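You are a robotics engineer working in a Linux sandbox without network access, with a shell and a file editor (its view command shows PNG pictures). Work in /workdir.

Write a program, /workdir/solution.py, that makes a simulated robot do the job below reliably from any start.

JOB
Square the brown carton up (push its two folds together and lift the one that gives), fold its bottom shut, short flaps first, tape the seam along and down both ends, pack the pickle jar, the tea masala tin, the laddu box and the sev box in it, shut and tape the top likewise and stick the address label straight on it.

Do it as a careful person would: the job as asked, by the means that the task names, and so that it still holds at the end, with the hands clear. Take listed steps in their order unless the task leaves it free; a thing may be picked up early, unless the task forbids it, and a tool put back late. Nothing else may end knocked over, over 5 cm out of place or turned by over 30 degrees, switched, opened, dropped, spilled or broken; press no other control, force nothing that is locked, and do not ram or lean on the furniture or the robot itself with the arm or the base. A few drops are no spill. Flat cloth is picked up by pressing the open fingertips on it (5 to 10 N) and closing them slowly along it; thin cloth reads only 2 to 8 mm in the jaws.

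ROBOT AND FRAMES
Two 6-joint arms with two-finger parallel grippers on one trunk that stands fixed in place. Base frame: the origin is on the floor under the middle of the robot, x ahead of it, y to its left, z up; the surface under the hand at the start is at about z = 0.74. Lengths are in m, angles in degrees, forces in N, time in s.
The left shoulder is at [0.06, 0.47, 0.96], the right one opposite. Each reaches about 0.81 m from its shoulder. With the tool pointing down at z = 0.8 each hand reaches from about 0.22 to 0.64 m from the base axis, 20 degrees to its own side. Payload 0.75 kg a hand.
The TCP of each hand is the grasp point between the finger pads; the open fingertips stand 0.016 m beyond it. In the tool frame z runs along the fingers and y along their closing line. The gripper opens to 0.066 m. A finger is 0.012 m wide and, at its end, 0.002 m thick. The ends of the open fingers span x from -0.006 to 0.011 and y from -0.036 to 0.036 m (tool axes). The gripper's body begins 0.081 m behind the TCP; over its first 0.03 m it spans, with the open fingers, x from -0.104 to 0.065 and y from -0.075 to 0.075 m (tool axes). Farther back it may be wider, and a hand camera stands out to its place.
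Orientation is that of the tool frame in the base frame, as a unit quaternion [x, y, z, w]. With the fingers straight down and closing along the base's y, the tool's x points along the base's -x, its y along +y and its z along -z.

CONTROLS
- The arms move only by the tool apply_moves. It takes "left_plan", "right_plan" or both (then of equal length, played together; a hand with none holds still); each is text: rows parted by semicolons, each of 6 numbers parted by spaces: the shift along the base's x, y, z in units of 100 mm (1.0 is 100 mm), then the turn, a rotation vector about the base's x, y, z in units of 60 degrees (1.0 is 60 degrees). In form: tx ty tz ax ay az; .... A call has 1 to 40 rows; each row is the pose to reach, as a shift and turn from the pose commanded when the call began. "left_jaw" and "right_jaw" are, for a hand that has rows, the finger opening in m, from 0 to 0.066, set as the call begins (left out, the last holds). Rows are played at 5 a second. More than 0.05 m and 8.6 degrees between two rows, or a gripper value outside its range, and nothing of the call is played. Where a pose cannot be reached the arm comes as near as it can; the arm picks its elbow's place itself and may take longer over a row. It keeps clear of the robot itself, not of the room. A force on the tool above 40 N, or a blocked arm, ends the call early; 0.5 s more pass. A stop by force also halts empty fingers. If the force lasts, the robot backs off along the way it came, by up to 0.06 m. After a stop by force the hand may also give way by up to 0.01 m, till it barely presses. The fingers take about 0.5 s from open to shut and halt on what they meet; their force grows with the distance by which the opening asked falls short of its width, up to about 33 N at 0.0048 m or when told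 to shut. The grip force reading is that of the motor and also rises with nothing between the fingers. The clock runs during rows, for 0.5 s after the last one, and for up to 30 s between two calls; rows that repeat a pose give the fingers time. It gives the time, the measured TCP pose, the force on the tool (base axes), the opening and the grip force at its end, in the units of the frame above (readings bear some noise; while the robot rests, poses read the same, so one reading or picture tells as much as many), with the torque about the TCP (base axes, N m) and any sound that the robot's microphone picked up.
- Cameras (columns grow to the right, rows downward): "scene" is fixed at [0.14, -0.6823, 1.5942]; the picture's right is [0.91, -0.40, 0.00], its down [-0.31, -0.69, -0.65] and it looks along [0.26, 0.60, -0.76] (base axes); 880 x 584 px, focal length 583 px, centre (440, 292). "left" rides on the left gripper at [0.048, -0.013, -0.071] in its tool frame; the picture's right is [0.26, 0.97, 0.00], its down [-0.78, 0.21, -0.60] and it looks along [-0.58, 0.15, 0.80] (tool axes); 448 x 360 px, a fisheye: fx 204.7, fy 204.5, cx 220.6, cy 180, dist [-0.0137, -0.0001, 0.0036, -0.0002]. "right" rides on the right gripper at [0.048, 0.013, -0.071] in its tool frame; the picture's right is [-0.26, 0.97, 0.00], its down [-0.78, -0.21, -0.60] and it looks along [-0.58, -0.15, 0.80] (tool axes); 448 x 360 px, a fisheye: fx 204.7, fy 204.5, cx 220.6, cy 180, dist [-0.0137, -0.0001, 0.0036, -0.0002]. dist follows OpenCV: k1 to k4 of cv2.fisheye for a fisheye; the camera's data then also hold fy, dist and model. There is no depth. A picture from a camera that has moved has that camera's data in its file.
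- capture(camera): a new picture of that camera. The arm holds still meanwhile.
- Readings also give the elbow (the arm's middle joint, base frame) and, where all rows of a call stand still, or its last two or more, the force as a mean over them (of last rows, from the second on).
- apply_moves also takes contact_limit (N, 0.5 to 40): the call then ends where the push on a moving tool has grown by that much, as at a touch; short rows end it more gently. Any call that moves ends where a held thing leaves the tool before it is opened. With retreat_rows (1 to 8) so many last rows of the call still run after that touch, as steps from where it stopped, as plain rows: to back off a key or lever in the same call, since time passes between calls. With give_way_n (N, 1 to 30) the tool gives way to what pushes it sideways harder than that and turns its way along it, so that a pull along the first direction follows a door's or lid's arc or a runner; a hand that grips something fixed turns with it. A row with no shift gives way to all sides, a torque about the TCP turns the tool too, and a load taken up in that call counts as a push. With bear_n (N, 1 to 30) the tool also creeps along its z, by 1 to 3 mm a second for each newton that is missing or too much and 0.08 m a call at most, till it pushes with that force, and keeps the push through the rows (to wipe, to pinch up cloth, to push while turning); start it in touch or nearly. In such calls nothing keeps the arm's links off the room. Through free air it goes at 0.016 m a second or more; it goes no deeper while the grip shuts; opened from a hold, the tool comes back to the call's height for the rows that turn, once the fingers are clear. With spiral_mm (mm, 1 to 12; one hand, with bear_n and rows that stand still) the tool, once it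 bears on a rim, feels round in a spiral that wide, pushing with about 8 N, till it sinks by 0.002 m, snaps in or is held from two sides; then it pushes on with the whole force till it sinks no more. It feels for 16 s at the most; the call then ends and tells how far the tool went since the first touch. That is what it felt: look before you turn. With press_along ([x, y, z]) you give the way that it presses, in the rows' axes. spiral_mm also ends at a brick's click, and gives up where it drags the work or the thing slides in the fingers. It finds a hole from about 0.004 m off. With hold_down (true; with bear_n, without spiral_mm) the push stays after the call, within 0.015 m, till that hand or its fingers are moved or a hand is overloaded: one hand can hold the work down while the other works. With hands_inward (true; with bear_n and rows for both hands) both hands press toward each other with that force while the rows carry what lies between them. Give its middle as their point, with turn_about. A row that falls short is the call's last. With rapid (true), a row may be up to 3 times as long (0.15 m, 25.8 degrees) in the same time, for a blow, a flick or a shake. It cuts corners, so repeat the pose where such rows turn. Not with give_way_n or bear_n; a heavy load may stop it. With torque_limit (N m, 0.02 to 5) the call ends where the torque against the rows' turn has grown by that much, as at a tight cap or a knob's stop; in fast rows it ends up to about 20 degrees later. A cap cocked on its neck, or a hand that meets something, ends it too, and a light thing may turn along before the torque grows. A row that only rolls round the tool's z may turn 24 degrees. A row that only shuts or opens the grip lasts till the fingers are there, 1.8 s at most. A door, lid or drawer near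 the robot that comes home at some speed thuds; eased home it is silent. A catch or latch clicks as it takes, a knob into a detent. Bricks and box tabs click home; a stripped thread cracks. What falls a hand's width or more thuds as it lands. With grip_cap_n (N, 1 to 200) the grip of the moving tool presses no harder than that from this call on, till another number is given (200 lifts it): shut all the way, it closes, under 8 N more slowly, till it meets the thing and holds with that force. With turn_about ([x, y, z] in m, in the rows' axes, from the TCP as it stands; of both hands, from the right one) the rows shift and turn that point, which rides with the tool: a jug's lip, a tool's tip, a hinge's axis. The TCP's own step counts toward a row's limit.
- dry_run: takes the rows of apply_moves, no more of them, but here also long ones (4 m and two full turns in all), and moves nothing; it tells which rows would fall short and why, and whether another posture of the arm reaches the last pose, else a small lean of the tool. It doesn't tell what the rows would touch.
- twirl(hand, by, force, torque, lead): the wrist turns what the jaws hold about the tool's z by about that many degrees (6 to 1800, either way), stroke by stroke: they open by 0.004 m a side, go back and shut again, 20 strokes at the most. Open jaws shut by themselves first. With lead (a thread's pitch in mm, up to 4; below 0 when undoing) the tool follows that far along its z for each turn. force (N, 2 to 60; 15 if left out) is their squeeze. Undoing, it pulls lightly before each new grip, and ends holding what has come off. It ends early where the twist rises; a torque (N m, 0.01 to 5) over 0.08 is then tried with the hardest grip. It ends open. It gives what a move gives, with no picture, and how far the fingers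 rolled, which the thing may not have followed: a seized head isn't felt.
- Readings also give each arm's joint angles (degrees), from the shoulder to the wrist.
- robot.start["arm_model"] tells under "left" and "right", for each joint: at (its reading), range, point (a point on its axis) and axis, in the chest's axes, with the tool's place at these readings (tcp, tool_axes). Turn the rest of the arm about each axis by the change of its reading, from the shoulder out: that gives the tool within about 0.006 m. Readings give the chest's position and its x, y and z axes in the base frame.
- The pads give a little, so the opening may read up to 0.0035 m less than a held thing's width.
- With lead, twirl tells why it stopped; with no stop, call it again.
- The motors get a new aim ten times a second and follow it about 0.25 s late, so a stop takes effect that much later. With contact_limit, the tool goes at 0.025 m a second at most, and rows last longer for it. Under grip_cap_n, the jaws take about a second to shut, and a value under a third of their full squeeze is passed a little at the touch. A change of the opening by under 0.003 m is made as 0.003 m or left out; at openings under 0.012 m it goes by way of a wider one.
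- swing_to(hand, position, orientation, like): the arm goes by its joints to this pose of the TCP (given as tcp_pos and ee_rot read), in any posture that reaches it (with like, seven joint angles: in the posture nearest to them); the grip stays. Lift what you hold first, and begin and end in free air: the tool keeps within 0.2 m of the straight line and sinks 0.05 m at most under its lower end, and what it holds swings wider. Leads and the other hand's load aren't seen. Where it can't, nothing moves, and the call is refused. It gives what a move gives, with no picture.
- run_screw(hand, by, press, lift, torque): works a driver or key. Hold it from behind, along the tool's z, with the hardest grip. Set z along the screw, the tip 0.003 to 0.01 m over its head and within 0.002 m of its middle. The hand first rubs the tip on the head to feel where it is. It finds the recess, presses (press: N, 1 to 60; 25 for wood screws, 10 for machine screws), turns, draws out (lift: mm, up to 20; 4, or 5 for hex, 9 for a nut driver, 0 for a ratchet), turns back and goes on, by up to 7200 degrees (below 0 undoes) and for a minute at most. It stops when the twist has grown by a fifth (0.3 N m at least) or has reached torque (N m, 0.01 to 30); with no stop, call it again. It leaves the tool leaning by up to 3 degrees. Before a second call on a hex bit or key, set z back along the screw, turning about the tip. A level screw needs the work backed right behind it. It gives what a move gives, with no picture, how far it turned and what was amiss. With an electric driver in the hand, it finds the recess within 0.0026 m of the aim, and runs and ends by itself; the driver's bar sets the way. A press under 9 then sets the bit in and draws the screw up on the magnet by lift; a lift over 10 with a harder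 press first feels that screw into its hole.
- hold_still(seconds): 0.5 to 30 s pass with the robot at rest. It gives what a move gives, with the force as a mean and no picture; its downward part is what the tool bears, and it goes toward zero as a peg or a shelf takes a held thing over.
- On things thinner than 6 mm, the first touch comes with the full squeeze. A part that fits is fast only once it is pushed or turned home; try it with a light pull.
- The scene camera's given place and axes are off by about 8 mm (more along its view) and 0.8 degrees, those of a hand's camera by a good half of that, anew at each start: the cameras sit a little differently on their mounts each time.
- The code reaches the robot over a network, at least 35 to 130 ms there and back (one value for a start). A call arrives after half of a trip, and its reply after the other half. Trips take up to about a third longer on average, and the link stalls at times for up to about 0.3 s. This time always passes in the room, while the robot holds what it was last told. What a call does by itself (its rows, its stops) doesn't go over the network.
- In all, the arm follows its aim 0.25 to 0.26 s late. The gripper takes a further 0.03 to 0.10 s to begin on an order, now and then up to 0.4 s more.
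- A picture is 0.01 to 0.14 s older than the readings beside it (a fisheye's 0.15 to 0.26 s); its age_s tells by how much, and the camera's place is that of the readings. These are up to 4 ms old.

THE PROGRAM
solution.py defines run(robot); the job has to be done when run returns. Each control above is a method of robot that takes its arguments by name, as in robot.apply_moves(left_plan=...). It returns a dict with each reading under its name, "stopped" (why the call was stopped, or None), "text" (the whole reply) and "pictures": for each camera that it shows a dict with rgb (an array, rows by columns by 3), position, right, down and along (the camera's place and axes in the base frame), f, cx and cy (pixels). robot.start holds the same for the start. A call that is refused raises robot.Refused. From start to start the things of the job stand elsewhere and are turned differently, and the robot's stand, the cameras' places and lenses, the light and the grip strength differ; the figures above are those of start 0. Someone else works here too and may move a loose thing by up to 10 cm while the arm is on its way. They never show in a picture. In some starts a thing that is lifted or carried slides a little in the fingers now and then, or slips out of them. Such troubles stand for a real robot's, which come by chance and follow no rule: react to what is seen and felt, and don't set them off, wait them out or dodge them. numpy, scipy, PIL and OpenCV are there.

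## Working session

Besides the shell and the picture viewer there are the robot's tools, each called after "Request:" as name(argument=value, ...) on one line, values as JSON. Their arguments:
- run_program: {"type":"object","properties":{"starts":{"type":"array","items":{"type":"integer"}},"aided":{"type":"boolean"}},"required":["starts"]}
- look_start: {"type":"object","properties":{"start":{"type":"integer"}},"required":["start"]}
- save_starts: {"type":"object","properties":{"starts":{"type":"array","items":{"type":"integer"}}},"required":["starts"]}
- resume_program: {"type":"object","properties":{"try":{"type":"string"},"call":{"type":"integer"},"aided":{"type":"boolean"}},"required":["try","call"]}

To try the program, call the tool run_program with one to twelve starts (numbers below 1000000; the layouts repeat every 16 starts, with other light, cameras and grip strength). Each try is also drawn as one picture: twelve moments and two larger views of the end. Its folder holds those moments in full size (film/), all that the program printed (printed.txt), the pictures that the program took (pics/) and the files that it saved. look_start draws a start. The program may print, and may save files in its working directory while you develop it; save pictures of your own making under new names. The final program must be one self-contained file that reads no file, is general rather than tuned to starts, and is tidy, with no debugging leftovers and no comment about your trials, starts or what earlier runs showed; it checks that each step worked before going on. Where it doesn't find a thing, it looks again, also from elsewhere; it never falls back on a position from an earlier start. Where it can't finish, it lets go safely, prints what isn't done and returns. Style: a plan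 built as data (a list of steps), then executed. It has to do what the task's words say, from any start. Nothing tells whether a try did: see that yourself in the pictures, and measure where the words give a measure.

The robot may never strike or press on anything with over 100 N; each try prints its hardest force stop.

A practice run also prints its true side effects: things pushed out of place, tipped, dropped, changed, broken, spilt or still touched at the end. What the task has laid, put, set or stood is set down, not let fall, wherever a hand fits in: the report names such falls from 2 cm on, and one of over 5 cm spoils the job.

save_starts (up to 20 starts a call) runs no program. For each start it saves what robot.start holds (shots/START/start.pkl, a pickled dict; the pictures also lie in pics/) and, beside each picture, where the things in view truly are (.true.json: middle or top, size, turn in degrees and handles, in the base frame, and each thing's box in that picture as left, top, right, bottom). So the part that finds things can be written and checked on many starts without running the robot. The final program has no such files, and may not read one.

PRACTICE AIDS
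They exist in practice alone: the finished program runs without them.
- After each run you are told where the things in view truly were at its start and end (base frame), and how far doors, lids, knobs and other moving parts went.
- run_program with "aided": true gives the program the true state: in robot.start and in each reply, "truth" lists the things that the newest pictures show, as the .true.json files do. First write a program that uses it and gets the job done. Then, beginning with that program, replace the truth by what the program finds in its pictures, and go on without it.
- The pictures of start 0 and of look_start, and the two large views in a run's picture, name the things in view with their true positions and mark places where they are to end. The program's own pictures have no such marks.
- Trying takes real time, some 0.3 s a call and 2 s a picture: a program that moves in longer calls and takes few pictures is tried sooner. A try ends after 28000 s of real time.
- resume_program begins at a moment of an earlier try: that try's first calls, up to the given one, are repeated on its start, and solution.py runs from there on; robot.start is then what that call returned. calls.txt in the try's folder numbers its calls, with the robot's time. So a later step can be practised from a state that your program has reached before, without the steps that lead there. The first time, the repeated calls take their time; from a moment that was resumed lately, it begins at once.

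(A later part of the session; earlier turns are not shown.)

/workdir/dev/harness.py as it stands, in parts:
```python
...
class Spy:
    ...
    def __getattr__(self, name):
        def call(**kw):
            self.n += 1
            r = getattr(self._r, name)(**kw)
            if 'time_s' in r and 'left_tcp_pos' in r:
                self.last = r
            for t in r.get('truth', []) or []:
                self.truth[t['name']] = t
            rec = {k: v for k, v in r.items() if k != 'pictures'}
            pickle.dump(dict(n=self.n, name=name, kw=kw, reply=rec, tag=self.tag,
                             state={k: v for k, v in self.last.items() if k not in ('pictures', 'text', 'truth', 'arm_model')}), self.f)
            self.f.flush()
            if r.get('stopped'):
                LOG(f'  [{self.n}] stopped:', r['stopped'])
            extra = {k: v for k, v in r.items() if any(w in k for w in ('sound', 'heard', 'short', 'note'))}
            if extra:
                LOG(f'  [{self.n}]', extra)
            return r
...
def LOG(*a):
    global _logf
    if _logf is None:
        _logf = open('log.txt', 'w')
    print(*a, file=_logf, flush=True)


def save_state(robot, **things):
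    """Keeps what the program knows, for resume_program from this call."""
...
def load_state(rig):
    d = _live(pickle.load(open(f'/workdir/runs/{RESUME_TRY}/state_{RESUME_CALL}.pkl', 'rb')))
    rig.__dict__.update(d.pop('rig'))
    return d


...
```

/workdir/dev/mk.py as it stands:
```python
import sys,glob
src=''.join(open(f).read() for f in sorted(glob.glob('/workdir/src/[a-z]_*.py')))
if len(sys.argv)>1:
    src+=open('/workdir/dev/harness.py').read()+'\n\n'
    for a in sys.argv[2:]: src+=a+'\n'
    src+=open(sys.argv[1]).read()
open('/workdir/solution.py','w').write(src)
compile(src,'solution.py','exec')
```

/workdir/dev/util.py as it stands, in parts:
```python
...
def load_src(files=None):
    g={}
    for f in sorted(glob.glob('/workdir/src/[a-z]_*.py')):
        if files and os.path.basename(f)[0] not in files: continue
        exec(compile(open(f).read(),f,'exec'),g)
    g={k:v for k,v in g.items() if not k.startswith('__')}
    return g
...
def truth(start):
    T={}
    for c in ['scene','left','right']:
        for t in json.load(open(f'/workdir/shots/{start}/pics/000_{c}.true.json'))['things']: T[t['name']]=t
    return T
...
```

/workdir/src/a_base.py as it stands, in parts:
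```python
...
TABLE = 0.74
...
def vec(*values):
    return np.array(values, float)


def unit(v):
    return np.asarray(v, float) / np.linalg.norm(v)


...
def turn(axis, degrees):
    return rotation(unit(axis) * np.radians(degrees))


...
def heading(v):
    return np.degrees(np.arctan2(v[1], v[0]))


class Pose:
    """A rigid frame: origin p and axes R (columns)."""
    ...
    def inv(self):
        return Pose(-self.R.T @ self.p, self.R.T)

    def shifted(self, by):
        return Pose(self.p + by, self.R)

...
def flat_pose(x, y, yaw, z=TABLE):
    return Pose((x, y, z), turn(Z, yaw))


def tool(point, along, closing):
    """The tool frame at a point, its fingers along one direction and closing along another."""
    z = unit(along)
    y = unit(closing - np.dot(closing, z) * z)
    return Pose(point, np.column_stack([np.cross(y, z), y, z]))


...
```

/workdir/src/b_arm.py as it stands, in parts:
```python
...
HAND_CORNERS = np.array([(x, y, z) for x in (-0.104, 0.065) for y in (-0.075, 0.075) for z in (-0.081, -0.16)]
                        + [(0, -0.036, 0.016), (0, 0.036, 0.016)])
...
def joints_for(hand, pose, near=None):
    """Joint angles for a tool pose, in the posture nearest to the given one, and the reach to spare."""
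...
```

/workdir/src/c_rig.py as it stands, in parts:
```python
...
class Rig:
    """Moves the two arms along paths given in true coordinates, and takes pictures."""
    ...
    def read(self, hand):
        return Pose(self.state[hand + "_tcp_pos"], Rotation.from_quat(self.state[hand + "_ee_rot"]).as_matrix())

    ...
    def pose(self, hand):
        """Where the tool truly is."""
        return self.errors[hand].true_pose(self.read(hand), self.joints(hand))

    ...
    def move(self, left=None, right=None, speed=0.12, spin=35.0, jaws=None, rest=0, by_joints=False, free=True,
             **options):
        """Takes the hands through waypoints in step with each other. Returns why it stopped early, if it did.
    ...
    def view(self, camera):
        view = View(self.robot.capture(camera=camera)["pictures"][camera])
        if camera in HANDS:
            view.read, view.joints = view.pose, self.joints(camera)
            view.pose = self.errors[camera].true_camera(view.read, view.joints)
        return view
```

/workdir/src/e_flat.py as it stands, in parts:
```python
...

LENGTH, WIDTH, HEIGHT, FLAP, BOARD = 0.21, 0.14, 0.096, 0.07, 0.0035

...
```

View /workdir/tmp/a.png

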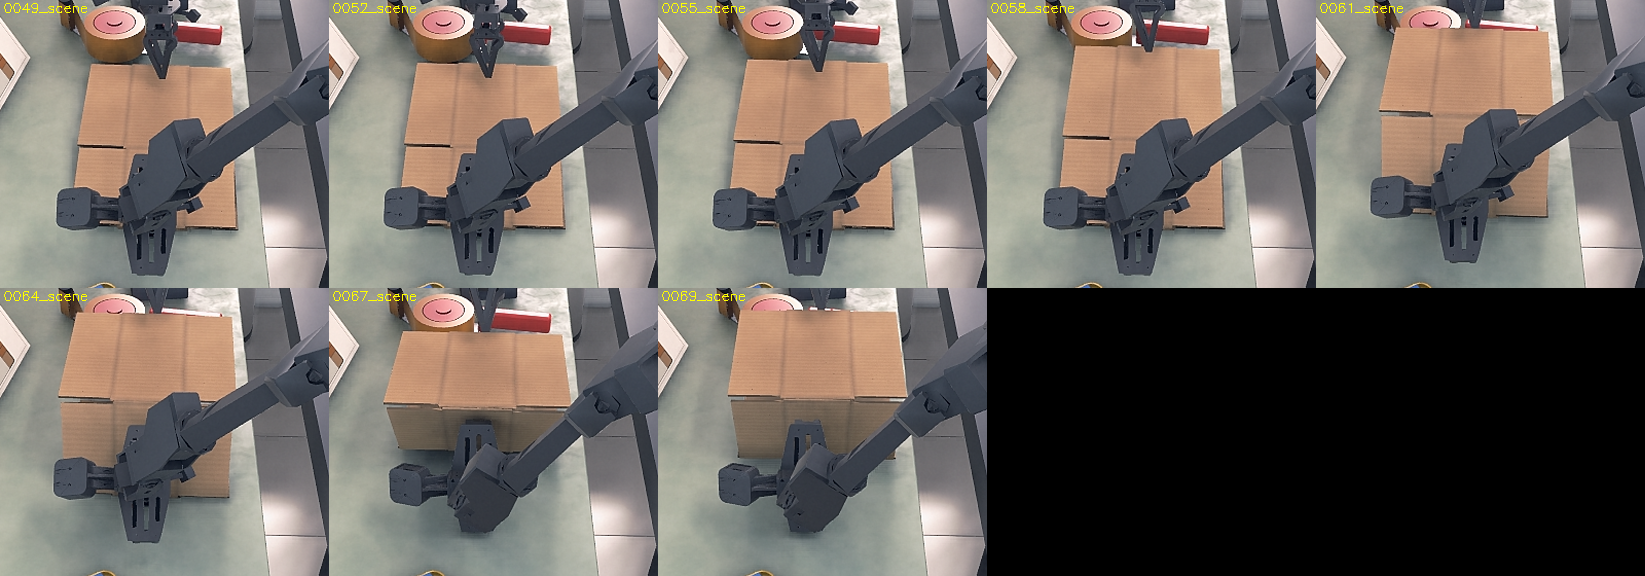

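```bash
cd /workdir/dev; python3 - <<'EOF'
from util import *
G=load_src(); globals().update(G)
def Gh_for(phi,gx=-0.188):
    H=tool(vec(gx,0.038,-0.004),turn(Y,-(90-phi))@-Z,-Y); return H.inv()
def gun(T,x,z,lean):
    l=np.radians(lean); gx=vec(-np.sin(l),0,-np.cos(l))
    return T@Pose((x,0,z),np.column_stack([gx,np.cross(Y,gx),Y]))
path=[(-.135,-.05,-5),(-.121,-.05,-5),(-.121,0,0),(-.109,.012,10),(-.05,.012,25),(0,.012,35),(.05,.012,45),(.109,.012,55),(.121,0,58),(.121,-.05,58),(.125,-.05,35),(.15,-.04,30)]
Gh=Gh_for(42)
for cx,cy in ((0.42,0),(0.42,-0.05),(0.45,-0.03),(0.39,-0.03)):
  for psi in (120,135,150,160,170,180,200):
    out=[]
    for top in (0.166,0.104):
        T=flat_pose(cx,cy,psi,TABLE+top); q=None; Q=[];S=[];W=[]
        for a,b in zip(path,path[1:]):
            for t in (0,.33,.66):
                H=gun(T,*(np.array(a)*(1-t)+np.array(b)*t))@Gh.inv()
                q,s=joints_for('right',H,q); Q.append(q); S.append(s); W.append((H@HAND_CORNERS)[:,2].min())
        Q=np.array(Q)
        out.append(f'spare {min(S):.3f} J5 {Q[:,4].min():.0f}..{Q[:,4].max():.0f} J4 {Q[:,3].min():.0f}..{Q[:,3].max():.0f} J6 {Q[:,5].min():.0f}..{Q[:,5].max():.0f} J1 {Q[:,0].max():.0f} low {min(W):.2f}')
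    print(cx,cy,psi,' | '.join(out))
EOF
```

```text
0.42 0 120 spare -0.152 J5 38..103 J4 -69..2 J6 4..28 J1 86 low 0.93 | spare -0.142 J5 27..101 J4 -68..3 J6 3..35 J1 86 low 0.87
0.42 0 135 spare -0.064 J5 46..94 J4 -67..19 J6 -22..19 J1 90 low 0.93 | spare -0.052 J5 36..92 J4 -67..23 J6 -27..29 J1 90 low 0.87
0.42 0 150 spare 0.019 J5 50..77 J4 -69..27 J6 -34..29 J1 94 low 0.93 | spare 0.045 J5 40..74 J4 -71..30 J6 -41..38 J1 94 low 0.87
0.42 0 160 spare -0.015 J5 43..82 J4 -75..30 J6 -36..38 J1 96 low 0.93 | spare 0.005 J5 33..70 J4 -80..32 J6 -44..48 J1 96 low 0.87
0.42 0 170 spare -0.053 J5 35..85 J4 -83..34 J6 -46..46 J1 96 low 0.93 | spare -0.034 J5 26..81 J4 -91..34 J6 -51..58 J1 96 low 0.87
0.42 0 180 spare -0.090 J5 25..88 J4 -95..37 J6 -58..53 J1 94 low 0.93 | spare -0.072 J5 17..84 J4 -107..38 J6 -64..69 J1 94 low 0.87
0.42 0 200 spare -0.155 J5 -26..97 J4 -148..42 J6 -97..94 J1 79 low 0.93 | spare -0.139 J5 -36..93 J4 -122..105 J6 -168..69 J1 79 low 0.87
0.42 -0.05 120 spare -0.103 J5 36..103 J4 -69..9 J6 -6..29 J1 85 low 0.93 | spare -0.092 J5 25..101 J4 -68..13 J6 -10..38 J1 85 low 0.87
0.42 -0.05 135 spare -0.016 J5 45..95 J4 -67..24 J6 -30..32 J1 90 low 0.93 | spare -0.003 J5 36..92 J4 -67..30 J6 -37..41 J1 90 low 0.87
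0.42 -0.05 150 spare 0.041 J5 45..74 J4 -71..31 J6 -42..38 J1 94 low 0.93 | spare 0.066 J5 34..71 J4 -74..35 J6 -49..47 J1 94 low 0.87
0.42 -0.05 160 spare 0.006 J5 39..77 J4 -78..33 J6 -45..45 J1 96 low 0.93 | spare 0.027 J5 29..65 J4 -83..36 J6 -53..55 J1 96 low 0.87
0.42 -0.05 170 spare -0.031 J5 31..88 J4 -86..36 J6 -53..51 J1 97 low 0.93 | spare -0.012 J5 21..83 J4 -95..36 J6 -59..65 J1 97 low 0.87
0.42 -0.05 180 spare -0.067 J5 22..91 J4 -98..39 J6 -65..57 J1 95 low 0.93 | spare -0.048 J5 13..87 J4 -110..39 J6 -72..75 J1 95 low 0.87
0.42 -0.05 200 spare -0.129 J5 -4..99 J4 -153..51 J6 -111..90 J1 76 low 0.93 | spare -0.112 J5 -38..96 J4 -117..96 J6 -162..61 J1 76 low 0.87
0.45 -0.03 120 spare -0.126 J5 39..101 J4 -68..8 J6 -5..26 J1 83 low 0.93 | spare -0.115 J5 28..99 J4 -68..11 J6 -8..33 J1 83 low 0.87
0.45 -0.03 135 spare -0.035 J5 49..92 J4 -67..22 J6 -27..24 J1 88 low 0.93 | spare -0.023 J5 39..90 J4 -67..27 J6 -33..34 J1 88 low 0.87
0.45 -0.03 150 spare 0.009 J5 47..72 J4 -71..28 J6 -36..33 J1 91 low 0.93 | spare 0.032 J5 37..69 J4 -74..32 J6 -44..42 J1 91 low 0.87
0.45 -0.03 160 spare -0.027 J5 40..84 J4 -78..32 J6 -40..42 J1 92 low 0.93 | spare -0.008 J5 30..78 J4 -84..32 J6 -46..52 J1 92 low 0.87
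0.45 -0.03 170 spare -0.065 J5 31..87 J4 -88..35 J6 -51..49 J1 92 low 0.93 | spare -0.046 J5 22..82 J4 -97..36 J6 -57..63 J1 92 low 0.87
0.45 -0.03 180 spare -0.100 J5 20..90 J4 -101..39 J6 -64..57 J1 89 low 0.93 | spare -0.083 J5 12..86 J4 -115..39 J6 -71..75 J1 89 low 0.87
0.45 -0.03 200 spare -0.163 J5 -31..99 J4 -137..98 J6 -164..81 J1 69 low 0.93 | spare -0.147 J5 -36..95 J4 -116..94 J6 -162..58 J1 69 low 0.87
0.39 -0.03 120 spare -0.121 J5 35..105 J4 -69..4 J6 2..32 J1 88 low 0.93 | spare -0.110 J5 24..103 J4 -68..6 J6 -0..41 J1 88 low 0.87
0.39 -0.03 135 spare -0.036 J5 42..97 J4 -68..22 J6 -26..30 J1 93 low 0.93 | spare -0.024 J5 32..95 J4 -67..27 J6 -33..40 J1 93 low 0.87
0.39 -0.03 150 spare 0.055 J5 47..78 J4 -70..30 J6 -40..35 J1 98 low 0.93 | spare 0.072 J5 36..75 J4 -72..34 J6 -47..45 J1 98 low 0.87
0.39 -0.03 160 spare 0.023 J5 41..70 J4 -75..32 J6 -45..43 J1 100 low 0.93 | spare 0.044 J5 31..65 J4 -79..36 J6 -52..52 J1 100 low 0.87
0.39 -0.03 170 spare -0.015 J5 34..87 J4 -83..34 J6 -49..49 J1 101 low 0.93 | spare 0.005 J5 24..75 J4 -90..36 J6 -56..61 J1 101 low 0.87
0.39 -0.03 180 spare -0.051 J5 26..90 J4 -93..38 J6 -61..55 J1 100 low 0.93 | spare -0.032 J5 16..86 J4 -104..38 J6 -67..71 J1 100 low 0.87
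0.39 -0.03 200 spare -0.116 J5 -25..98 J4 -169..42 J6 -96..115 J1 86 low 0.93 | spare -0.098 J5 -39..94 J4 -8..117 J6 -178..-47 J1 86 low 0.87
```

```bash
cd /workdir/dev; cat lay.py; python3 lay.py
```

```text
from calfit import *
ims=[]
for s in range(16):
    T={}
    for k in (s,s+16):
        for n,t in truth(k).items(): T.setdefault(n,t)
    try: C=cframe(T)
    except KeyError:
        t=T['brown carton']; C=flat_pose(*(np.array(t['centre'][:2])+0.07*(turn(Z,t['yaw'])@X)[:2]),t['yaw'])
    out=f'{s:2d} C {C.p[0]:.2f},{C.p[1]:.2f} yaw {heading(C.R[:,0]):.0f} '
    im=np.full((330,500,3),255,np.uint8)
    px=lambda p:(int((0.62-p[1])*400),int((0.85-p[0])*400))
    def rect(P,a,b,col): cv2.polylines(im,[np.array([px(P@vec(i*a/2,j*b/2,0)) for i,j in((1,1),(1,-1),(-1,-1),(-1,1))])],True,col,1)
    rect(C,0.35,0.236,(150,90,0)); cv2.putText(im,str(s),(5,15),0,0.5,(0,0,0))
    for n,col in (('pickle jar',(255,0,0)),('tea masala tin',(0,150,0)),('laddu box',(255,0,255)),('sev box',(0,0,255)),('yellow tray',(200,180,0)),('address label',(0,0,0)),('red tape gun',(255,0,0))):
        if n in T:
            t=T[n]; p=C.inv()@np.array(t['centre']); P=flat_pose(*t['centre'][:2],t['yaw'])
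            if 'gun' in n:
                G=P@Pose((0.139,-0.055,0)); cv2.circle(im,px(G@vec(-.107,.06,0)),21,col); cv2.circle(im,px(G.p),5,col); rect(G@Pose((-.23,.038,0)),.12,.022,col)
                p=C.inv()@(G@vec(-.107,.06,0)); out+=f' roll {p[0]-0.175:.3f},{p[1]:.2f}'
            elif 'jar' in n or 'tin' in n:
                cv2.circle(im,px(P.p),11,col); out+=f' {n[-3:]} {-p[0]-0.175:.3f},{p[1]:.3f}'
            else: rect(P,*t['size'][:2],col)
    for x in (0.17,0.4,0.6): cv2.line(im,px((x,.6)),px((x,-.6)),(220,220,220))
    for y in (-.47,.47): cv2.circle(im,px((.06,y)),6,(0,0,0),-1)
    ims.append(im); print(out)
sheet(ims,4,'tmp/a.png',0.9)
 0 C 0.48,-0.09 yaw -79  jar 0.284,0.164 tin 0.188,0.165 roll 0.060,-0.00
 1 C 0.43,-0.02 yaw -91  jar 0.311,0.096 tin 0.227,0.144
 2 C 0.43,0.09 yaw -62  jar 0.104,0.092 tin 0.196,0.117 roll 0.084,-0.08
 3 C 0.42,-0.08 yaw -90  jar 0.179,-0.055 tin 0.246,0.014
 4 C 0.38,0.01 yaw -79  jar 0.171,0.148 tin 0.176,0.052
 5 C 0.41,-0.03 yaw -87  jar 0.076,0.136 tin 0.114,0.048 roll 0.077,0.05
 6 C 0.45,-0.02 yaw -99  jar 0.224,-0.019 tin 0.308,0.029 roll 0.070,0.12
 7 C 0.42,-0.03 yaw -96  jar 0.163,0.000 tin 0.178,-0.095 roll 0.079,0.06
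 8 C 0.42,0.02 yaw -90  jar 0.132,0.006 tin 0.203,-0.057
 9 C 0.41,-0.01 yaw -65  jar 0.087,0.152 tin 0.184,0.154
10 C 0.41,-0.14 yaw -72  jar 0.213,0.253 tin 0.133,0.201
11 C 0.47,-0.14 yaw -82  jar 0.292,-0.069 tin 0.328,0.021
12 C 0.44,0.06 yaw -83  jar 0.229,0.075 tin 0.187,0.161 roll 0.067,0.01
13 C 0.39,-0.08 yaw -75  jar 0.127,0.221 tin 0.119,0.125 roll 0.092,-0.01
14 C 0.43,0.01 yaw -104  jar 0.107,-0.023 tin 0.128,-0.117
15 C 0.41,-0.08 yaw -90  jar 0.157,0.000 tin 0.243,-0.042 roll 0.067,0.05
```

```bash
cd /workdir
sed -i 's/0.07, 0.0035$/0.07, 0.004/' src/e_flat.py
cat >> dev/harness.py <<'EOF'


def box_from_truth(T):
    """Box frame (x left->right wall, z to top flaps, front wall at +y) and squareness from a truth list."""
    T = {t['name'].replace('brown carton', '').strip(): t for t in T if 'brown carton' in t['name']}
    th0 = T['left wall']['now'] if 'left wall' in T else 180 - T['back wall']['now'] if 'back wall' in T else 90.
    def pts(th):
        c, s = np.cos(np.radians(th)), np.sin(np.radians(th))
        W = {'front': vec(-0.07 * c, 0.07 * s + 0.002, 0), 'back': vec(0.07 * c, -0.07 * s - 0.002, 0),
             'left': vec(-0.105 - 0.002 * s, -0.002 * c, 0), 'right': vec(0.105 + 0.002 * s, 0.002 * c, 0)}
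        out = []
        for n, t in T.items():
            w = n.split()
            if n == '': out.append((W['front'], t['centre']))
            elif w[-1] == 'wall': out.append((W[w[0]], t['centre']))
            elif w[-1] == 'flap': out.append((W[w[0]] + Z * (0.048 if w[0] in ('front', 'back') else 0.044) * (1 if w[1] == 'top' else -1), t['pivot']))
        return np.array([o[0] for o in out]), np.array([o[1] for o in out])
    a, b = pts(th0)
    if len(a) < 3: return None, th0, {}
    R = Rotation.align_vectors(b - b.mean(0), a - a.mean(0))[0].as_matrix()
    return Pose(b.mean(0) - R @ a.mean(0), R), th0, {''.join(x[0] for x in n.split()[:2]).replace('ba', 'k'): t['now'] for n, t in T.items() if 'flap' in n}


def BOX(rig, tag='', cams=('scene',)):
    T = {}
    for cam in cams:
        rig.view(cam)
        T.update({t['name']: t for t in rig.robot.fresh})
    B, th, flaps = box_from_truth(list(T.values()))
    if B is not None:
        LOG(f'  BOX {tag} [{rig.robot.n}] p', B.p.round(4), 'x', round(heading(B.R[:, 0]), 1), round(np.degrees(np.arcsin(B.R[2, 0])), 1), 'z up', round(np.degrees(np.arccos(np.clip(B.R[2, 2], -1, 1))), 1), 'th', th, flaps)
    return B, th, flaps
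EOF
python3 - <<'EOF'
s=open('/workdir/dev/harness.py').read()
s=s.replace("""            for t in r.get('truth', []) or []:
                self.truth[t['name']] = t
""","""            for t in r.get('truth', []) or []:
                self.truth[t['name']] = t
            self.fresh = r.get('truth', []) or []
""")
open('/workdir/dev/harness.py','w').write(s)
EOF
cat > dev/e_7.py <<'EOF'
def tip_pose(C,u,z,lean,offset,v=0.0,sway=0.0):
    """closing along u; lean>0 puts the hand toward +u; the tip point at `offset` along +u of the tool is at (u,z)."""
    R=C.R@turn(X,sway)@turn(Y,lean); T=tool(C@vec(u,v,z),R@-Z,R@-X)
    return T.shifted(T.R@vec(0,offset,-0.016))
def cs(a): return np.cos(np.radians(a)),np.sin(np.radians(a))
def run(robot):
    robot=Spy(robot); rig=Rig(robot); S=load_state(rig); C=S['C']
    def tips(w=0.033): LOG('   tips',((C.inv()@(rig.pose('left')@vec(0,-0.002,0.016)))*1000).round(1),((C.inv()@(rig.pose('right')@vec(0,-w,0.016)))*1000).round(1))
    def left(du,z): return tip_pose(C,-0.175+du,z,-30,0.002)
    def hook(th,sq,lift):
        c,s=cs(th); F=vec(0.21+0.14*c,0.14*s); F=F-sq*unit(F)
        return tip_pose(C,-0.175+F[0],0.0046+F[1]+lift,3.3,0.033)
    rig.move(left=left(-0.006,0.07),right=hook(0,-0.008,0.07),by_joints=True,jaws={'left':0,'right':0.066})
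    rig.move(left=left(-0.006,0.02),right=hook(0,-0.008,0.02),speed=0.06,rest=1)
    rig.move(left=left(-0.006,-0.001),right=hook(0,-0.008,-0.002),speed=0.03,rest=1,free=False); tips(); BOX(rig,'down')
    rig.move(right=hook(0,0.012,-0.001),speed=0.02,rest=1,free=False); tips(); BOX(rig,'touch')
    for part in (((4,0.012,0.012,-0.005),(6,0.018,0.008,0)),((12,0.022,0.003,0.002),),((25,0.022,0.002,0.002),),((45,0.014,0.001,0.001),(60,0.01,0,0),(75,0.007,0,0))):
        rig.move(left=[left(p[3],0.0) for p in part],right=[hook(*p[:3]) for p in part],speed=0.03,rest=1,free=False); tips(); B,th,_=BOX(rig)
    rig.move(right=[hook(65,0.003,0),hook(52,0,0),hook(48,-0.01,0.015)],speed=0.05,rest=1); B,th,_=BOX(rig,'rest')
    save_state(robot,rig=rig,C=C)
    A0=(C.inv()@B.p)[0]-0.105-0.07*cs(th)[0]; Lu=A0+0.065*cs(th)[0]-0.004*cs(th)[1]
    def pair(t,sq):
        c,s=cs(t); L=vec(Lu,0.004+0.065*s+0.004*c); A=Lu-0.065*c+0.004*s
        K=vec(A+0.21+0.14*c+0.004*(1+c)/s,0.008+0.14*s); O=K-0.035*0.707/s*vec(c,s); d=unit(K-L)
        L=L+sq*vec(1,0); O=O-sq*d
        return tip_pose(C,*L,-np.interp(t,[55,110],[45,62]),0.002),tip_pose(C,*O,45,0.0175)
    def go(part,**k):
        P=[pair(*x) for x in part]; return rig.move(left=[p[0] for p in P],right=[p[1] for p in P],**k)
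    go([(th,-0.02)],jaws={'right':0.035},speed=0.08,rest=1)
    for goal in (100,106,112):
        go([(th,0.002)]+[(t,0.004) for t in np.linspace(th+3,goal,6)],speed=0.04,rest=2,free=False); tips(0.0175); BOX(rig,f'push {goal}')
        go([(goal-11,0.002),(goal-22,0),(goal-22,-0.012)],speed=0.04,rest=2); B,th,_=BOX(rig,'rest')
    save_state(robot,rig=rig,C=C,B=B)
EOF
python3 dev/mk.py dev/e_7.py 'RESUME_CALL=39' "RESUME_TRY='013_start1'"; python3 dev/fake.py 2>&1 | tail -3
```

```text
  File "solution.py", line 317, in _paced
    raise Failure(f"the {hand} arm can't follow its path {q.round(0)} {spare:.3f}")
sol.Failure: the right arm can't follow its path [56. 69. 27. 18. 60. 50.] 0.006
```

Request:
resume_program(try="013_start1", call=39, aided=true)

```text
start 1: the program crashed; ended at 88 s after 16 calls; force stops 0; side effects: parcel is still touched; picture: runs/024_start1/film.png
truly, at the start (base frame, m): brown carton middle [0.427, 0.05, 0.742], turned -91.0 degrees; pickle jar middle [0.53, 0.464, 0.78], turned -54.0 degrees; brown carton inside top [0.384, 0.051, 0.813], turned -91.0 degrees; tea masala tin middle [0.576, 0.379, 0.779], turned -68.0 degrees; laddu box middle [0.44, 0.415, 0.764], turned -59.0 degrees; sev box middle [0.486, 0.33, 0.766], turned -59.0 degrees; address label middle [0.382, -0.46, 0.815], turned -82.0 degrees; brown carton back bottom flap middle [0.34, -0.088, 0.751], turned to 0.0 degrees (shut 90.0, open 0.0); brown carton front bottom flap middle [0.343, 0.052, 0.742], turned to 0.0 degrees (shut 90.0, open 0.0); brown carton back wall middle [0.424, -0.09, 0.751], turned to 178.0 degrees (shut 90.0, open 0.0); brown carton left bottom flap middle [0.347, 0.087, 0.748], turned to 0.0 degrees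 (shut 90.0, open 0.0); brown carton left wall middle [0.427, 0.085, 0.748], turned to 2.0 degrees (shut 90.0, open 0.0); brown carton back top flap middle [0.508, -0.091, 0.751], turned to 0.0 degrees (shut 90.0, open 0.0); brown carton front top flap middle [0.51, 0.049, 0.742], turned to 0.0 degrees (shut 90.0, open 0.0); brown carton left top flap middle [0.507, 0.084, 0.748], turned to 0.0 degrees (shut 90.0, open 0.0); yellow tray middle [0.505, 0.395, 0.746], turned -62.0 degrees
truly, at the end (base frame, m): brown carton middle [0.399, 0.056, 0.743], turned -90.0 degrees; pickle jar middle [0.53, 0.464, 0.78], turned -54.0 degrees; brown carton inside top [0.357, 0.056, 0.815], turned -90.0 degrees; tea masala tin middle [0.576, 0.379, 0.779], turned -68.0 degrees; laddu box middle [0.44, 0.415, 0.764], turned -59.0 degrees; sev box middle [0.486, 0.33, 0.766], turned -59.0 degrees; address label middle [0.382, -0.46, 0.815], turned -82.0 degrees; brown carton left wall middle [0.399, 0.092, 0.749], turned to 2.0 degrees (shut 90.0, open 0.0); brown carton left top flap middle [0.479, 0.092, 0.749], turned to 0.0 degrees (shut 90.0, open 0.0); brown carton left bottom flap middle [0.319, 0.091, 0.749], turned to 0.0 degrees (shut 90.0, open 0.0); brown carton back wall middle [0.399, -0.084, 0.75], turned to 178.0 degrees (shut 90.0, open 0.0); brown carton front top flap middle [0.483, 0.057, 0.743], turned to 0.1 degrees (shut 90.0, open 0.0); brown carton front bottom flap middle [0.315, 0.056, 0.743], turned to 0.1 degrees (shut 90.0, open 0.0); brown carton back bottom flap middle [0.315, -0.084, 0.75], turned to 0.0 degrees (shut 90.0, open 0.0); brown carton back top flap middle [0.483, -0.083, 0.75], turned to 0.0 degrees (shut 90.0, open 0.0); red tape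 gun middle [0.446, -0.28, 0.769], turned -7.0 degrees
truly, parts that move: brown carton back bottom flap turns from 90 (shut) to 0 (open) degrees: 0 at the start, 0 to 0 on the way, 0 at the end; brown carton front bottom flap turns from 90 (shut) to 0 (open) degrees: 0 at the start, 0 to 0.1 on the way, 0.1 at the end; brown carton back wall turns from 90 (shut) to 0 (open) degrees: 178 at the start, 178 to 178 on the way, 178 at the end; brown carton left bottom flap turns from 90 (shut) to 0 (open) degrees: 0 at the start, 0 to 0 on the way, 0 at the end; brown carton left wall turns from 90 (shut) to 0 (open) degrees: 2 at the start, 2 to 2 on the way, 2 at the end; brown carton back top flap turns from 90 (shut) to 0 (open) degrees: 0 at the start, 0 to 0 on the way, 0 at the end; brown carton front top flap turns from 90 (shut) to 0 (open) degrees: 0 at the start, 0 to 0.1 on the way, 0.1 at the end; brown carton left top flap turns from 90 (shut) to 0 (open) degrees: 0 at the start, 0 to 0 on the way, 0 at the end
Traceback (most recent call last):
  File "solution.py", line 752, in run
    go([(th,-0.02)],jaws={'right':0.035},speed=0.08,rest=1)
    ~~^^^^^^^^^^^^^^^^^^^^^^^^^^^^^^^^^^^^^^^^^^^^^^^^^^^^^
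  File "solution.py", line 751, in go
    P=[pair(*x) for x in part]; return rig.move(left=[p[0] for p in P],right=[p[1] for p in P],**k)
                                       ~~~~~~~~^^^^^^^^^^^^^^^^^^^^^^^^^^^^^^^^^^^^^^^^^^^^^^^^^^^^
  File "solution.py", line 271, in move
    rows = self._orders(self._paced(ways, min(speed / 5, 0.04), min(spin / 5, 7.0), by_joints))
                        ~~~~~~~~~~~^^^^^^^^^^^^^^^^^^^^^^^^^^^^^^^^^^^^^^^^^^^^^^^^^^^^^^^^^^^
  File "solution.py", line 317, in _paced
    raise Failure(f"the {hand} arm can't follow its path {q.round(0)} {spare:.3f}")
<run_path>.Failure: the right arm can't follow its path [56. 71. 23. 18. 62. 50.] 0.003
```

```bash
cd /workdir; cat $(ls -d runs/* | tail -1)/log.txt | cut -c1-170
```

```text
   mv 40 ('l', [1, 0, -4, 1, 0, 0], [-2, 2, 1]) ('r', [-2, -1, 0, 0, 0, 0], [-1, 0, 1])
   mv 41 ('l', [-1, 2, 0, 0, 0, 0], [0, 0, 2]) ('r', [-2, -1, 1, 0, 0, 0], [0, 0, 2])
   mv 42 ('l', [1, -2, 2, 0, 0, 0], [-4, 4, 6]) ('r', [2, 3, 4, 0, 0, 0], [-4, -4, 6])
   tips [-178.9    1.1    1.3] [179.6   2.1   6.4]
  BOX down [43] p [ 0.3976 -0.0105  0.7471] x -89.6 -2.1 z up 90.0 th 2.0 {'lt': 0.0, 'bb': 0.0, 'bt': 0.0, 'lb': 0.0, 'ft': 0.1, 'fb': 0.1}
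   mv 44 ('r', [4, -7, 3, -1, 0, 0], [-6, -12, 9])
   tips [-178.6    1.5    1.2] [170.    4.2   7.4]
  BOX touch [45] p [ 0.3986 -0.0066  0.7471] x -89.4 -2.1 z up 90.0 th 2.0 {'lt': 0.0, 'bt': 0.0, 'bb': 0.0, 'lb': 0.0, 'ft': 0.1, 'fb': 0.1}
   mv 46 ('l', [3, 1, 1, 0, 0, 0], [-4, 6, 6]) ('r', [1, 1, 3, 0, 0, 0], [-3, -3, 0])
   tips [-176.4    2.7    1. ] [155.    1.6  29.5]
  BOX  [47] p [ 0.3985 -0.009   0.7469] x -89.7 -1.8 z up 90.0 th 2.0 {'bb': 0.0, 'bt': 0.0, 'lt': 0.0, 'lb': 0.0, 'ft': 0.1, 'fb': 0.1}
   mv 48 ('l', [3, 1, 1, 0, 0, 0], [-4, 6, 6]) ('r', [2, 2, 2, 0, 0, 0], [-2, -2, 0])
   tips [-174.2    3.3    1.2] [148.    1.8  36.7]
  BOX  [49] p [ 0.399  -0.0112  0.747 ] x -89.9 -1.1 z up 90.0 th 2.0 {'bb': 0.0, 'bt': 0.0, 'lt': 0.0, 'lb': 0.0, 'ft': 0.1, 'fb': 0.1}
   mv 50 ('l', [3, 0, 1, 0, 0, 0], [-3, 5, 5]) ('r', [3, 2, 2, 0, 0, 0], [0, 1, -2])
   tips [-173.3    3.4    0.9] [138.2   2.8  64.3]
  BOX  [51] p [ 0.3989 -0.012   0.747 ] x -89.9 -1.1 z up 90.0 th 2.0 {'lt': 0.0, 'lb': 0.0, 'bt': 0.0, 'bb': 0.0, 'ft': 0.1, 'fb': 0.1}
   mv 52 ('l', [3, -2, 1, 0, 0, 1], [5, -4, 4]) ('r', [3, 2, -3, 0, 0, 0], [-4, -6, -1])
   tips [-172.8    3.6    0.9] [ 63.3   2.8 134. ]
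  BOX  [53] p [ 0.3991 -0.0132  0.7465] x -89.9 -0.8 z up 90.0 th 2.0 {'lt': 0.0, 'lb': 0.0, 'ft': 0.1, 'fb': 0.1, 'bt': 0.0, 'bb': 0.0}
   mv 54 ('r', [2, 2, 0, 0, 0, 0], [4, 5, -1])
  BOX rest [55] p [ 0.399  -0.0136  0.7463] x -89.8 -0.6 z up 90.0 th 2.0 {'lt': 0.0, 'lb': 0.0, 'ft': 0.1, 'fb': 0.1, 'bb': 0.0, 'bt': 0.0}
== state saved at call 55  t 87.4
```

```bash
cd /workdir; python3 - <<'EOF'
s=open('dev/e_7.py').read()
a=s.index("    def hook("); b=s.index("    rig.move(right=[hook(65")
s=s[:a]+'''    bias=0
    def hook(th,sq,lift):
        c,s=cs(th); F=vec(0.21+0.14*c,0.14*s); F=F-sq*unit(F)
        return tip_pose(C,-0.175+F[0],0.0046+F[1]+lift+bias,6,0.033)
    def tip(h): return C.inv()@(rig.pose(h)@vec(0,-0.002 if h=='left' else -0.033,0.016))
    rig.move(left=left(-0.006,0.07),right=hook(2,-0.015,0.07),by_joints=True,jaws={'left':0,'right':0.066})
    rig.move(left=left(-0.006,0.02),right=hook(2,-0.015,0.03),speed=0.06,rest=1)
    for k in range(4):
        rig.move(left=left(-0.006,-0.001),right=hook(2,-0.02,0.006),speed=0.04,rest=1,free=['right'])
        rig.move(right=hook(2,-0.009,0.002),speed=0.03,rest=1)
        rig.move(right=hook(2,0.018,0),speed=0.03,rest=1,free=False); tips()
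        e=tip('right')[2]-0.0095
        if abs(e)<0.0012: break
        bias-=0.8*e
    BOX(rig,'touch')
    C=C@Pose(((tip('left')[0]+tip('right')[0])/2,0,0)); tips()
    save_state(robot,rig=rig,C=C,bias=bias)
    for part in (((4,0.008,0.010,0.004),(6,0.012,0.008,0.008)),((12,0.013,0.003,0.01),),((25,0.013,0.002,0.01),),((45,0.009,0.001,0.006),(60,0.006,0,0.004),(75,0.004,0,0.003))):
        rig.move(left=[left(p[3],0.0) for p in part],right=[hook(*p[:3]) for p in part],speed=0.03,rest=1,free=False); tips(); B,th,_=BOX(rig)
    if th<30: return
'''+s[b:]
open('dev/e_7.py','w').write(s)
EOF
python3 dev/mk.py dev/e_7.py 'RESUME_CALL=39' "RESUME_TRY='013_start1'"; python3 dev/fake.py 2>&1 | tail -3
```

```text
fake ok, sim s 18
```

Request:
resume_program(try="013_start1", call=39, aided=true)

```text
start 1: the program ran to its end; ended at 90 s after 17 calls; force stops 0; side effects: none; picture: runs/025_start1/film.png
truly, at the start (base frame, m): brown carton middle [0.427, 0.05, 0.742], turned -91.0 degrees; pickle jar middle [0.53, 0.464, 0.78], turned -54.0 degrees; brown carton inside top [0.384, 0.051, 0.813], turned -91.0 degrees; tea masala tin middle [0.576, 0.379, 0.779], turned -68.0 degrees; laddu box middle [0.44, 0.415, 0.764], turned -59.0 degrees; sev box middle [0.486, 0.33, 0.766], turned -59.0 degrees; address label middle [0.382, -0.46, 0.815], turned -82.0 degrees; brown carton back bottom flap middle [0.34, -0.088, 0.751], turned to 0.0 degrees (shut 90.0, open 0.0); brown carton front bottom flap middle [0.343, 0.052, 0.742], turned to 0.0 degrees (shut 90.0, open 0.0); brown carton back wall middle [0.424, -0.09, 0.751], turned to 178.0 degrees (shut 90.0, open 0.0); brown carton left bottom flap middle [0.347, 0.087, 0.748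], turned to 0.0 degrees (shut 90.0, open 0.0); brown carton left wall middle [0.427, 0.085, 0.748], turned to 2.0 degrees (shut 90.0, open 0.0); brown carton back top flap middle [0.508, -0.091, 0.751], turned to 0.0 degrees (shut 90.0, open 0.0); brown carton front top flap middle [0.51, 0.049, 0.742], turned to 0.0 degrees (shut 90.0, open 0.0); brown carton left top flap middle [0.507, 0.084, 0.748], turned to 0.0 degrees (shut 90.0, open 0.0); yellow tray middle [0.505, 0.395, 0.746], turned -62.0 degrees
truly, at the end (base frame, m): brown carton middle [0.399, 0.06, 0.742], turned -91.0 degrees; pickle jar middle [0.53, 0.464, 0.78], turned -54.0 degrees; brown carton inside top [0.356, 0.06, 0.813], turned -91.0 degrees; tea masala tin middle [0.576, 0.379, 0.779], turned -68.0 degrees; laddu box middle [0.44, 0.415, 0.764], turned -59.0 degrees; sev box middle [0.486, 0.33, 0.766], turned -59.0 degrees; address label middle [0.382, -0.46, 0.815], turned -82.0 degrees; brown carton left wall middle [0.399, 0.095, 0.748], turned to 2.0 degrees (shut 90.0, open 0.0); brown carton left top flap middle [0.479, 0.094, 0.748], turned to 0.0 degrees (shut 90.0, open 0.0); brown carton left bottom flap middle [0.319, 0.096, 0.748], turned to 0.0 degrees (shut 90.0, open 0.0); brown carton front top flap middle [0.482, 0.059, 0.742], turned to 0.1 degrees (shut 90.0, open 0.0); brown carton front bottom flap middle [0.315, 0.061, 0.742], turned to 0.1 degrees (shut 90.0, open 0.0); brown carton back wall middle [0.397, -0.08, 0.751], turned to 178.0 degrees (shut 90.0, open 0.0); brown carton back top flap middle [0.481, -0.081, 0.751], turned to 0.0 degrees (shut 90.0, open 0.0); brown carton back bottom flap middle [0.313, -0.079, 0.751], turned to 0.0 degrees (shut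 90.0, open 0.0); yellow tray middle [0.505, 0.395, 0.746], turned -62.0 degrees
truly, parts that move: brown carton back bottom flap turns from 90 (shut) to 0 (open) degrees: 0 at the start, 0 to 0 on the way, 0 at the end; brown carton front bottom flap turns from 90 (shut) to 0 (open) degrees: 0 at the start, 0 to 0.1 on the way, 0.1 at the end; brown carton back wall turns from 90 (shut) to 0 (open) degrees: 178 at the start, 178 to 178 on the way, 178 at the end; brown carton left bottom flap turns from 90 (shut) to 0 (open) degrees: 0 at the start, 0 to 0 on the way, 0 at the end; brown carton left wall turns from 90 (shut) to 0 (open) degrees: 2 at the start, 2 to 2 on the way, 2 at the end; brown carton back top flap turns from 90 (shut) to 0 (open) degrees: 0 at the start, 0 to 0 on the way, 0 at the end; brown carton front top flap turns from 90 (shut) to 0 (open) degrees: 0 at the start, 0 to 0.1 on the way, 0.1 at the end; brown carton left top flap turns from 90 (shut) to 0 (open) degrees: 0 at the start, 0 to 0 on the way, 0 at the end
```

```bash
cd /workdir; cat $(ls -d runs/* | tail -1)/log.txt | cut -c1-110
```

```text
   mv 40 ('l', [1, 0, -4, 1, 0, 0], [-2, 2, 1]) ('r', [-2, -1, 1, 1, 0, 0], [0, 1, 1])
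   mv 41 ('l', [-2, 2, 0, 0, 0, 0], [0, 0, 2]) ('r', [-1, -2, 0, 0, 0, 0], [1, 1, 2])
   mv 42 ('l', [2, -1, 2, 0, 0, 0], [-4, 4, 6]) ('r', [0, 1, 1, 0, 0, 0], [0, 0, 2])
   mv 43 ('r', [2, 2, 0, 0, 0, 0], [-3, -2, 0])
   mv 44 ('r', [1, -12, -3, -2, 1, -1], [-5, -14, 5])
   tips [-179.     3.3    0.9] [169.3   0.8   7.5]
   mv 45 ('l', [3, -2, 2, 0, 0, 0], [-5, 5, 6]) ('r', [-1, -2, 0, 0, 0, 0], [2, 3, -1])
   mv 46 ('r', [0, 1, 0, 0, 0, 0], [-2, -2, 2])
   mv 47 ('r', [-1, 0, -1, 0, 0, 0], [-3, -4, 1])
   tips [-178.4    3.6    1. ] [157.5  -0.9  10.2]
  BOX touch [48] p [ 0.3977 -0.0073  0.7472] x -90.6 -1.4 z up 90.0 th 2.0 {'bb': 0.0, 'bt': 0.0, 'lt': 0.0, '
   tips [-168.     3.6    1. ] [168.   -0.9  10.2]
== state saved at call 48  t 80.2
   mv 49 ('l', [4, 1, 1, 0, 0, 0], [-3, 6, 12]) ('r', [-1, 0, 0, 0, 0, 0], [-2, -1, -3])
   tips [-167.9    3.8    1. ] [162.1  -0.7  28.1]
  BOX  [50] p [ 0.3977 -0.0073  0.747 ] x -90.6 -1.1 z up 90.0 th 2.0 {'bb': 0.0, 'bt': 0.0, 'lt': 0.0, 'lb': 
   mv 51 ('l', [4, 3, 1, 0, 0, 0], [-5, 10, 12]) ('r', [0, 1, 0, 0, 0, 0], [0, 0, -2])
   tips [-167.8    3.8    1. ] [158.1  -0.1  37.6]
  BOX  [52] p [ 0.3977 -0.0073  0.747 ] x -90.6 -1.1 z up 90.0 th 2.0 {'bt': 0.0, 'bb': 0.0, 'lt': 0.0, 'lb': 
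   mv 53 ('l', [4, 1, 1, 0, 0, 0], [-2, 6, 5]) ('r', [0, 1, 0, 0, 0, 0], [0, 0, -3])
   tips [-166.3    3.7    1.2] [147.8   0.2  65.5]
  BOX  [54] p [ 0.3978 -0.0087  0.747 ] x -90.7 -1.1 z up 90.0 th 2.0 {'lt': 0.0, 'lb': 0.0, 'bt': 0.0, 'bb': 
   mv 55 ('l', [1, -2, 1, -1, 0, 0], [4, -4, 1]) ('r', [1, 1, -4, -1, 0, 0], [-4, -6, 0])
   tips [-169.5    0.8    1.3] [ 66.8   0.6 136.2]
  BOX  [56] p [ 0.3978 -0.0104  0.7464] x -90.7 0.1 z up 90.0 th 2.0 {'lt': 0.0, 'lb': 0.0, 'ft': 0.1, 'fb': 0
```

```bash
cd /workdir; python3 - <<'EOF'
s=open('dev/e_7.py').read()
a=s.index("    def left("); b=s.index("    if th<30: return")
s=s[:a]+'''    C=C@Pose((0.0045,0,0)); bias=np.zeros(2)
    def left(du,z): return tip_pose(C,-0.175+du,0.0036+z+bias[0],-30,0.002)
    def hook(th,sq,lift):
        c,s=cs(th); F=vec(0.21+0.14*c,0.14*s); F=F-sq*unit(F)
        return tip_pose(C,-0.175+F[0],0.004+F[1]+lift+bias[1],6,0.033)
    def tip(h): return C.inv()@(rig.pose(h)@vec(0,-0.002 if h=='left' else -0.033,0.016))
    rig.move(left=left(-0.015,0.07),right=hook(2,-0.015,0.07),by_joints=True,jaws={'left':0,'right':0.066})
    for k in range(4):
        rig.move(left=left(-0.02,0.008),right=hook(2,-0.02,0.008),speed=0.06,rest=1)
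        rig.move(left=left(-0.01,0.002),right=hook(2,-0.01,0.002),speed=0.03,rest=1)
        rig.move(left=left(-0.002,0.0),right=hook(2,-0.002,0),speed=0.03,rest=1,free=False); tips()
        e=vec(tip('left')[2]-0.0036,tip('right')[2]-0.009)
        if np.abs(e).max()<0.001: break
        bias-=0.8*e
    BOX(rig,'touch')
    save_state(robot,rig=rig,C=C,bias=bias)
    for part in (((2,0.004,0.002,0.004),(4,0.008,0.008,0.008),(6,0.012,0.008,0.01)),((12,0.013,0.003,0.011),),((25,0.013,0.002,0.011),),((45,0.009,0.001,0.007),(60,0.006,0,0.005),(75,0.004,0,0.004))):
        rig.move(left=[left(p[3],0.0) for p in part],right=[hook(*p[:3]) for p in part],speed=0.03,rest=1,free=False); tips(); B,th,_=BOX(rig)
'''+s[b:]
open('dev/e_7.py','w').write(s)
EOF
python3 dev/mk.py dev/e_7.py 'RESUME_CALL=39' "RESUME_TRY='013_start1'"; python3 dev/fake.py 2>&1 | tail -3
```

```text
fake ok, sim s 28
```

Request:
resume_program(try="013_start1", call=39, aided=true)

```text
start 1: the program ran to its end; ended at 113 s after 28 calls; force stops 0; side effects: none; picture: runs/026_start1/film.png
truly, at the start (base frame, m): brown carton middle [0.427, 0.05, 0.742], turned -91.0 degrees; pickle jar middle [0.53, 0.464, 0.78], turned -54.0 degrees; brown carton inside top [0.384, 0.051, 0.813], turned -91.0 degrees; tea masala tin middle [0.576, 0.379, 0.779], turned -68.0 degrees; laddu box middle [0.44, 0.415, 0.764], turned -59.0 degrees; sev box middle [0.486, 0.33, 0.766], turned -59.0 degrees; address label middle [0.382, -0.46, 0.815], turned -82.0 degrees; brown carton back bottom flap middle [0.34, -0.088, 0.751], turned to 0.0 degrees (shut 90.0, open 0.0); brown carton front bottom flap middle [0.343, 0.052, 0.742], turned to 0.0 degrees (shut 90.0, open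 0.0); brown carton back wall middle [0.424, -0.09, 0.751], turned to 178.0 degrees (shut 90.0, open 0.0); brown carton left bottom flap middle [0.347, 0.087, 0.748], turned to 0.0 degrees (shut 90.0, open 0.0); brown carton left wall middle [0.427, 0.085, 0.748], turned to 2.0 degrees (shut 90.0, open 0.0); brown carton back top flap middle [0.508, -0.091, 0.751], turned to 0.0 degrees (shut 90.0, open 0.0); brown carton front top flap middle [0.51, 0.049, 0.742], turned to 0.0 degrees (shut 90.0, open 0.0); brown carton left top flap middle [0.507, 0.084, 0.748], turned to 0.0 degrees (shut 90.0, open 0.0); yellow tray middle [0.505, 0.395, 0.746], turned -62.0 degrees
truly, at the end (base frame, m): brown carton middle [0.402, -0.01, 0.742], turned -87.0 degrees; pickle jar middle [0.53, 0.464, 0.78], turned -54.0 degrees; brown carton inside top [0.36, -0.012, 0.813], turned -87.0 degrees; tea masala tin middle [0.576, 0.379, 0.779], turned -68.0 degrees; laddu box middle [0.44, 0.415, 0.764], turned -59.0 degrees; sev box middle [0.486, 0.33, 0.766], turned -59.0 degrees; address label middle [0.382, -0.46, 0.815], turned -82.0 degrees; brown carton left wall middle [0.4, 0.026, 0.755], turned to 7.6 degrees (shut 90.0, open 0.0); brown carton back wall middle [0.409, -0.149, 0.764], turned to 172.4 degrees (shut 90.0, open 0.0); brown carton left top flap middle [0.48, 0.03, 0.755], turned to 0.0 degrees (shut 90.0, open 0.0); brown carton left bottom flap middle [0.321, 0.022, 0.755], turned to 0.0 degrees (shut 90.0, open 0.0); brown carton back bottom flap middle [0.326, -0.153, 0.764], turned to 0.0 degrees (shut 90.0, open 0.0); brown carton back top flap middle [0.493, -0.144, 0.764], turned to 0.0 degrees (shut 90.0, open 0.0); brown carton front top flap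 middle [0.486, -0.006, 0.742], turned to 0.1 degrees (shut 90.0, open 0.0); brown carton front bottom flap middle [0.319, -0.014, 0.742], turned to 0.5 degrees (shut 90.0, open 0.0); red tape gun middle [0.449, -0.302, 0.769], turned -16.0 degrees
truly, parts that move: brown carton back bottom flap turns from 90 (shut) to 0 (open) degrees: 0 at the start, 0 to 0 on the way, 0 at the end; brown carton front bottom flap turns from 90 (shut) to 0 (open) degrees: 0 at the start, 0 to 0.7 on the way, 0.5 at the end; brown carton back wall turns from 90 (shut) to 0 (open) degrees: 178 at the start, 104.6 to 178 on the way, 172.4 at the end; brown carton left bottom flap turns from 90 (shut) to 0 (open) degrees: 0 at the start, 0 to 0 on the way, 0 at the end; brown carton left wall turns from 90 (shut) to 0 (open) degrees: 2 at the start, 2 to 75.4 on the way, 7.6 at the end; brown carton back top flap turns from 90 (shut) to 0 (open) degrees: 0 at the start, 0 to 0 on the way, 0 at the end; brown carton front top flap turns from 90 (shut) to 0 (open) degrees: 0 at the start, 0 to 0.1 on the way, 0.1 at the end; brown carton left top flap turns from 90 (shut) to 0 (open) degrees: 0 at the start, 0 to 0 on the way, 0 at the end
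```

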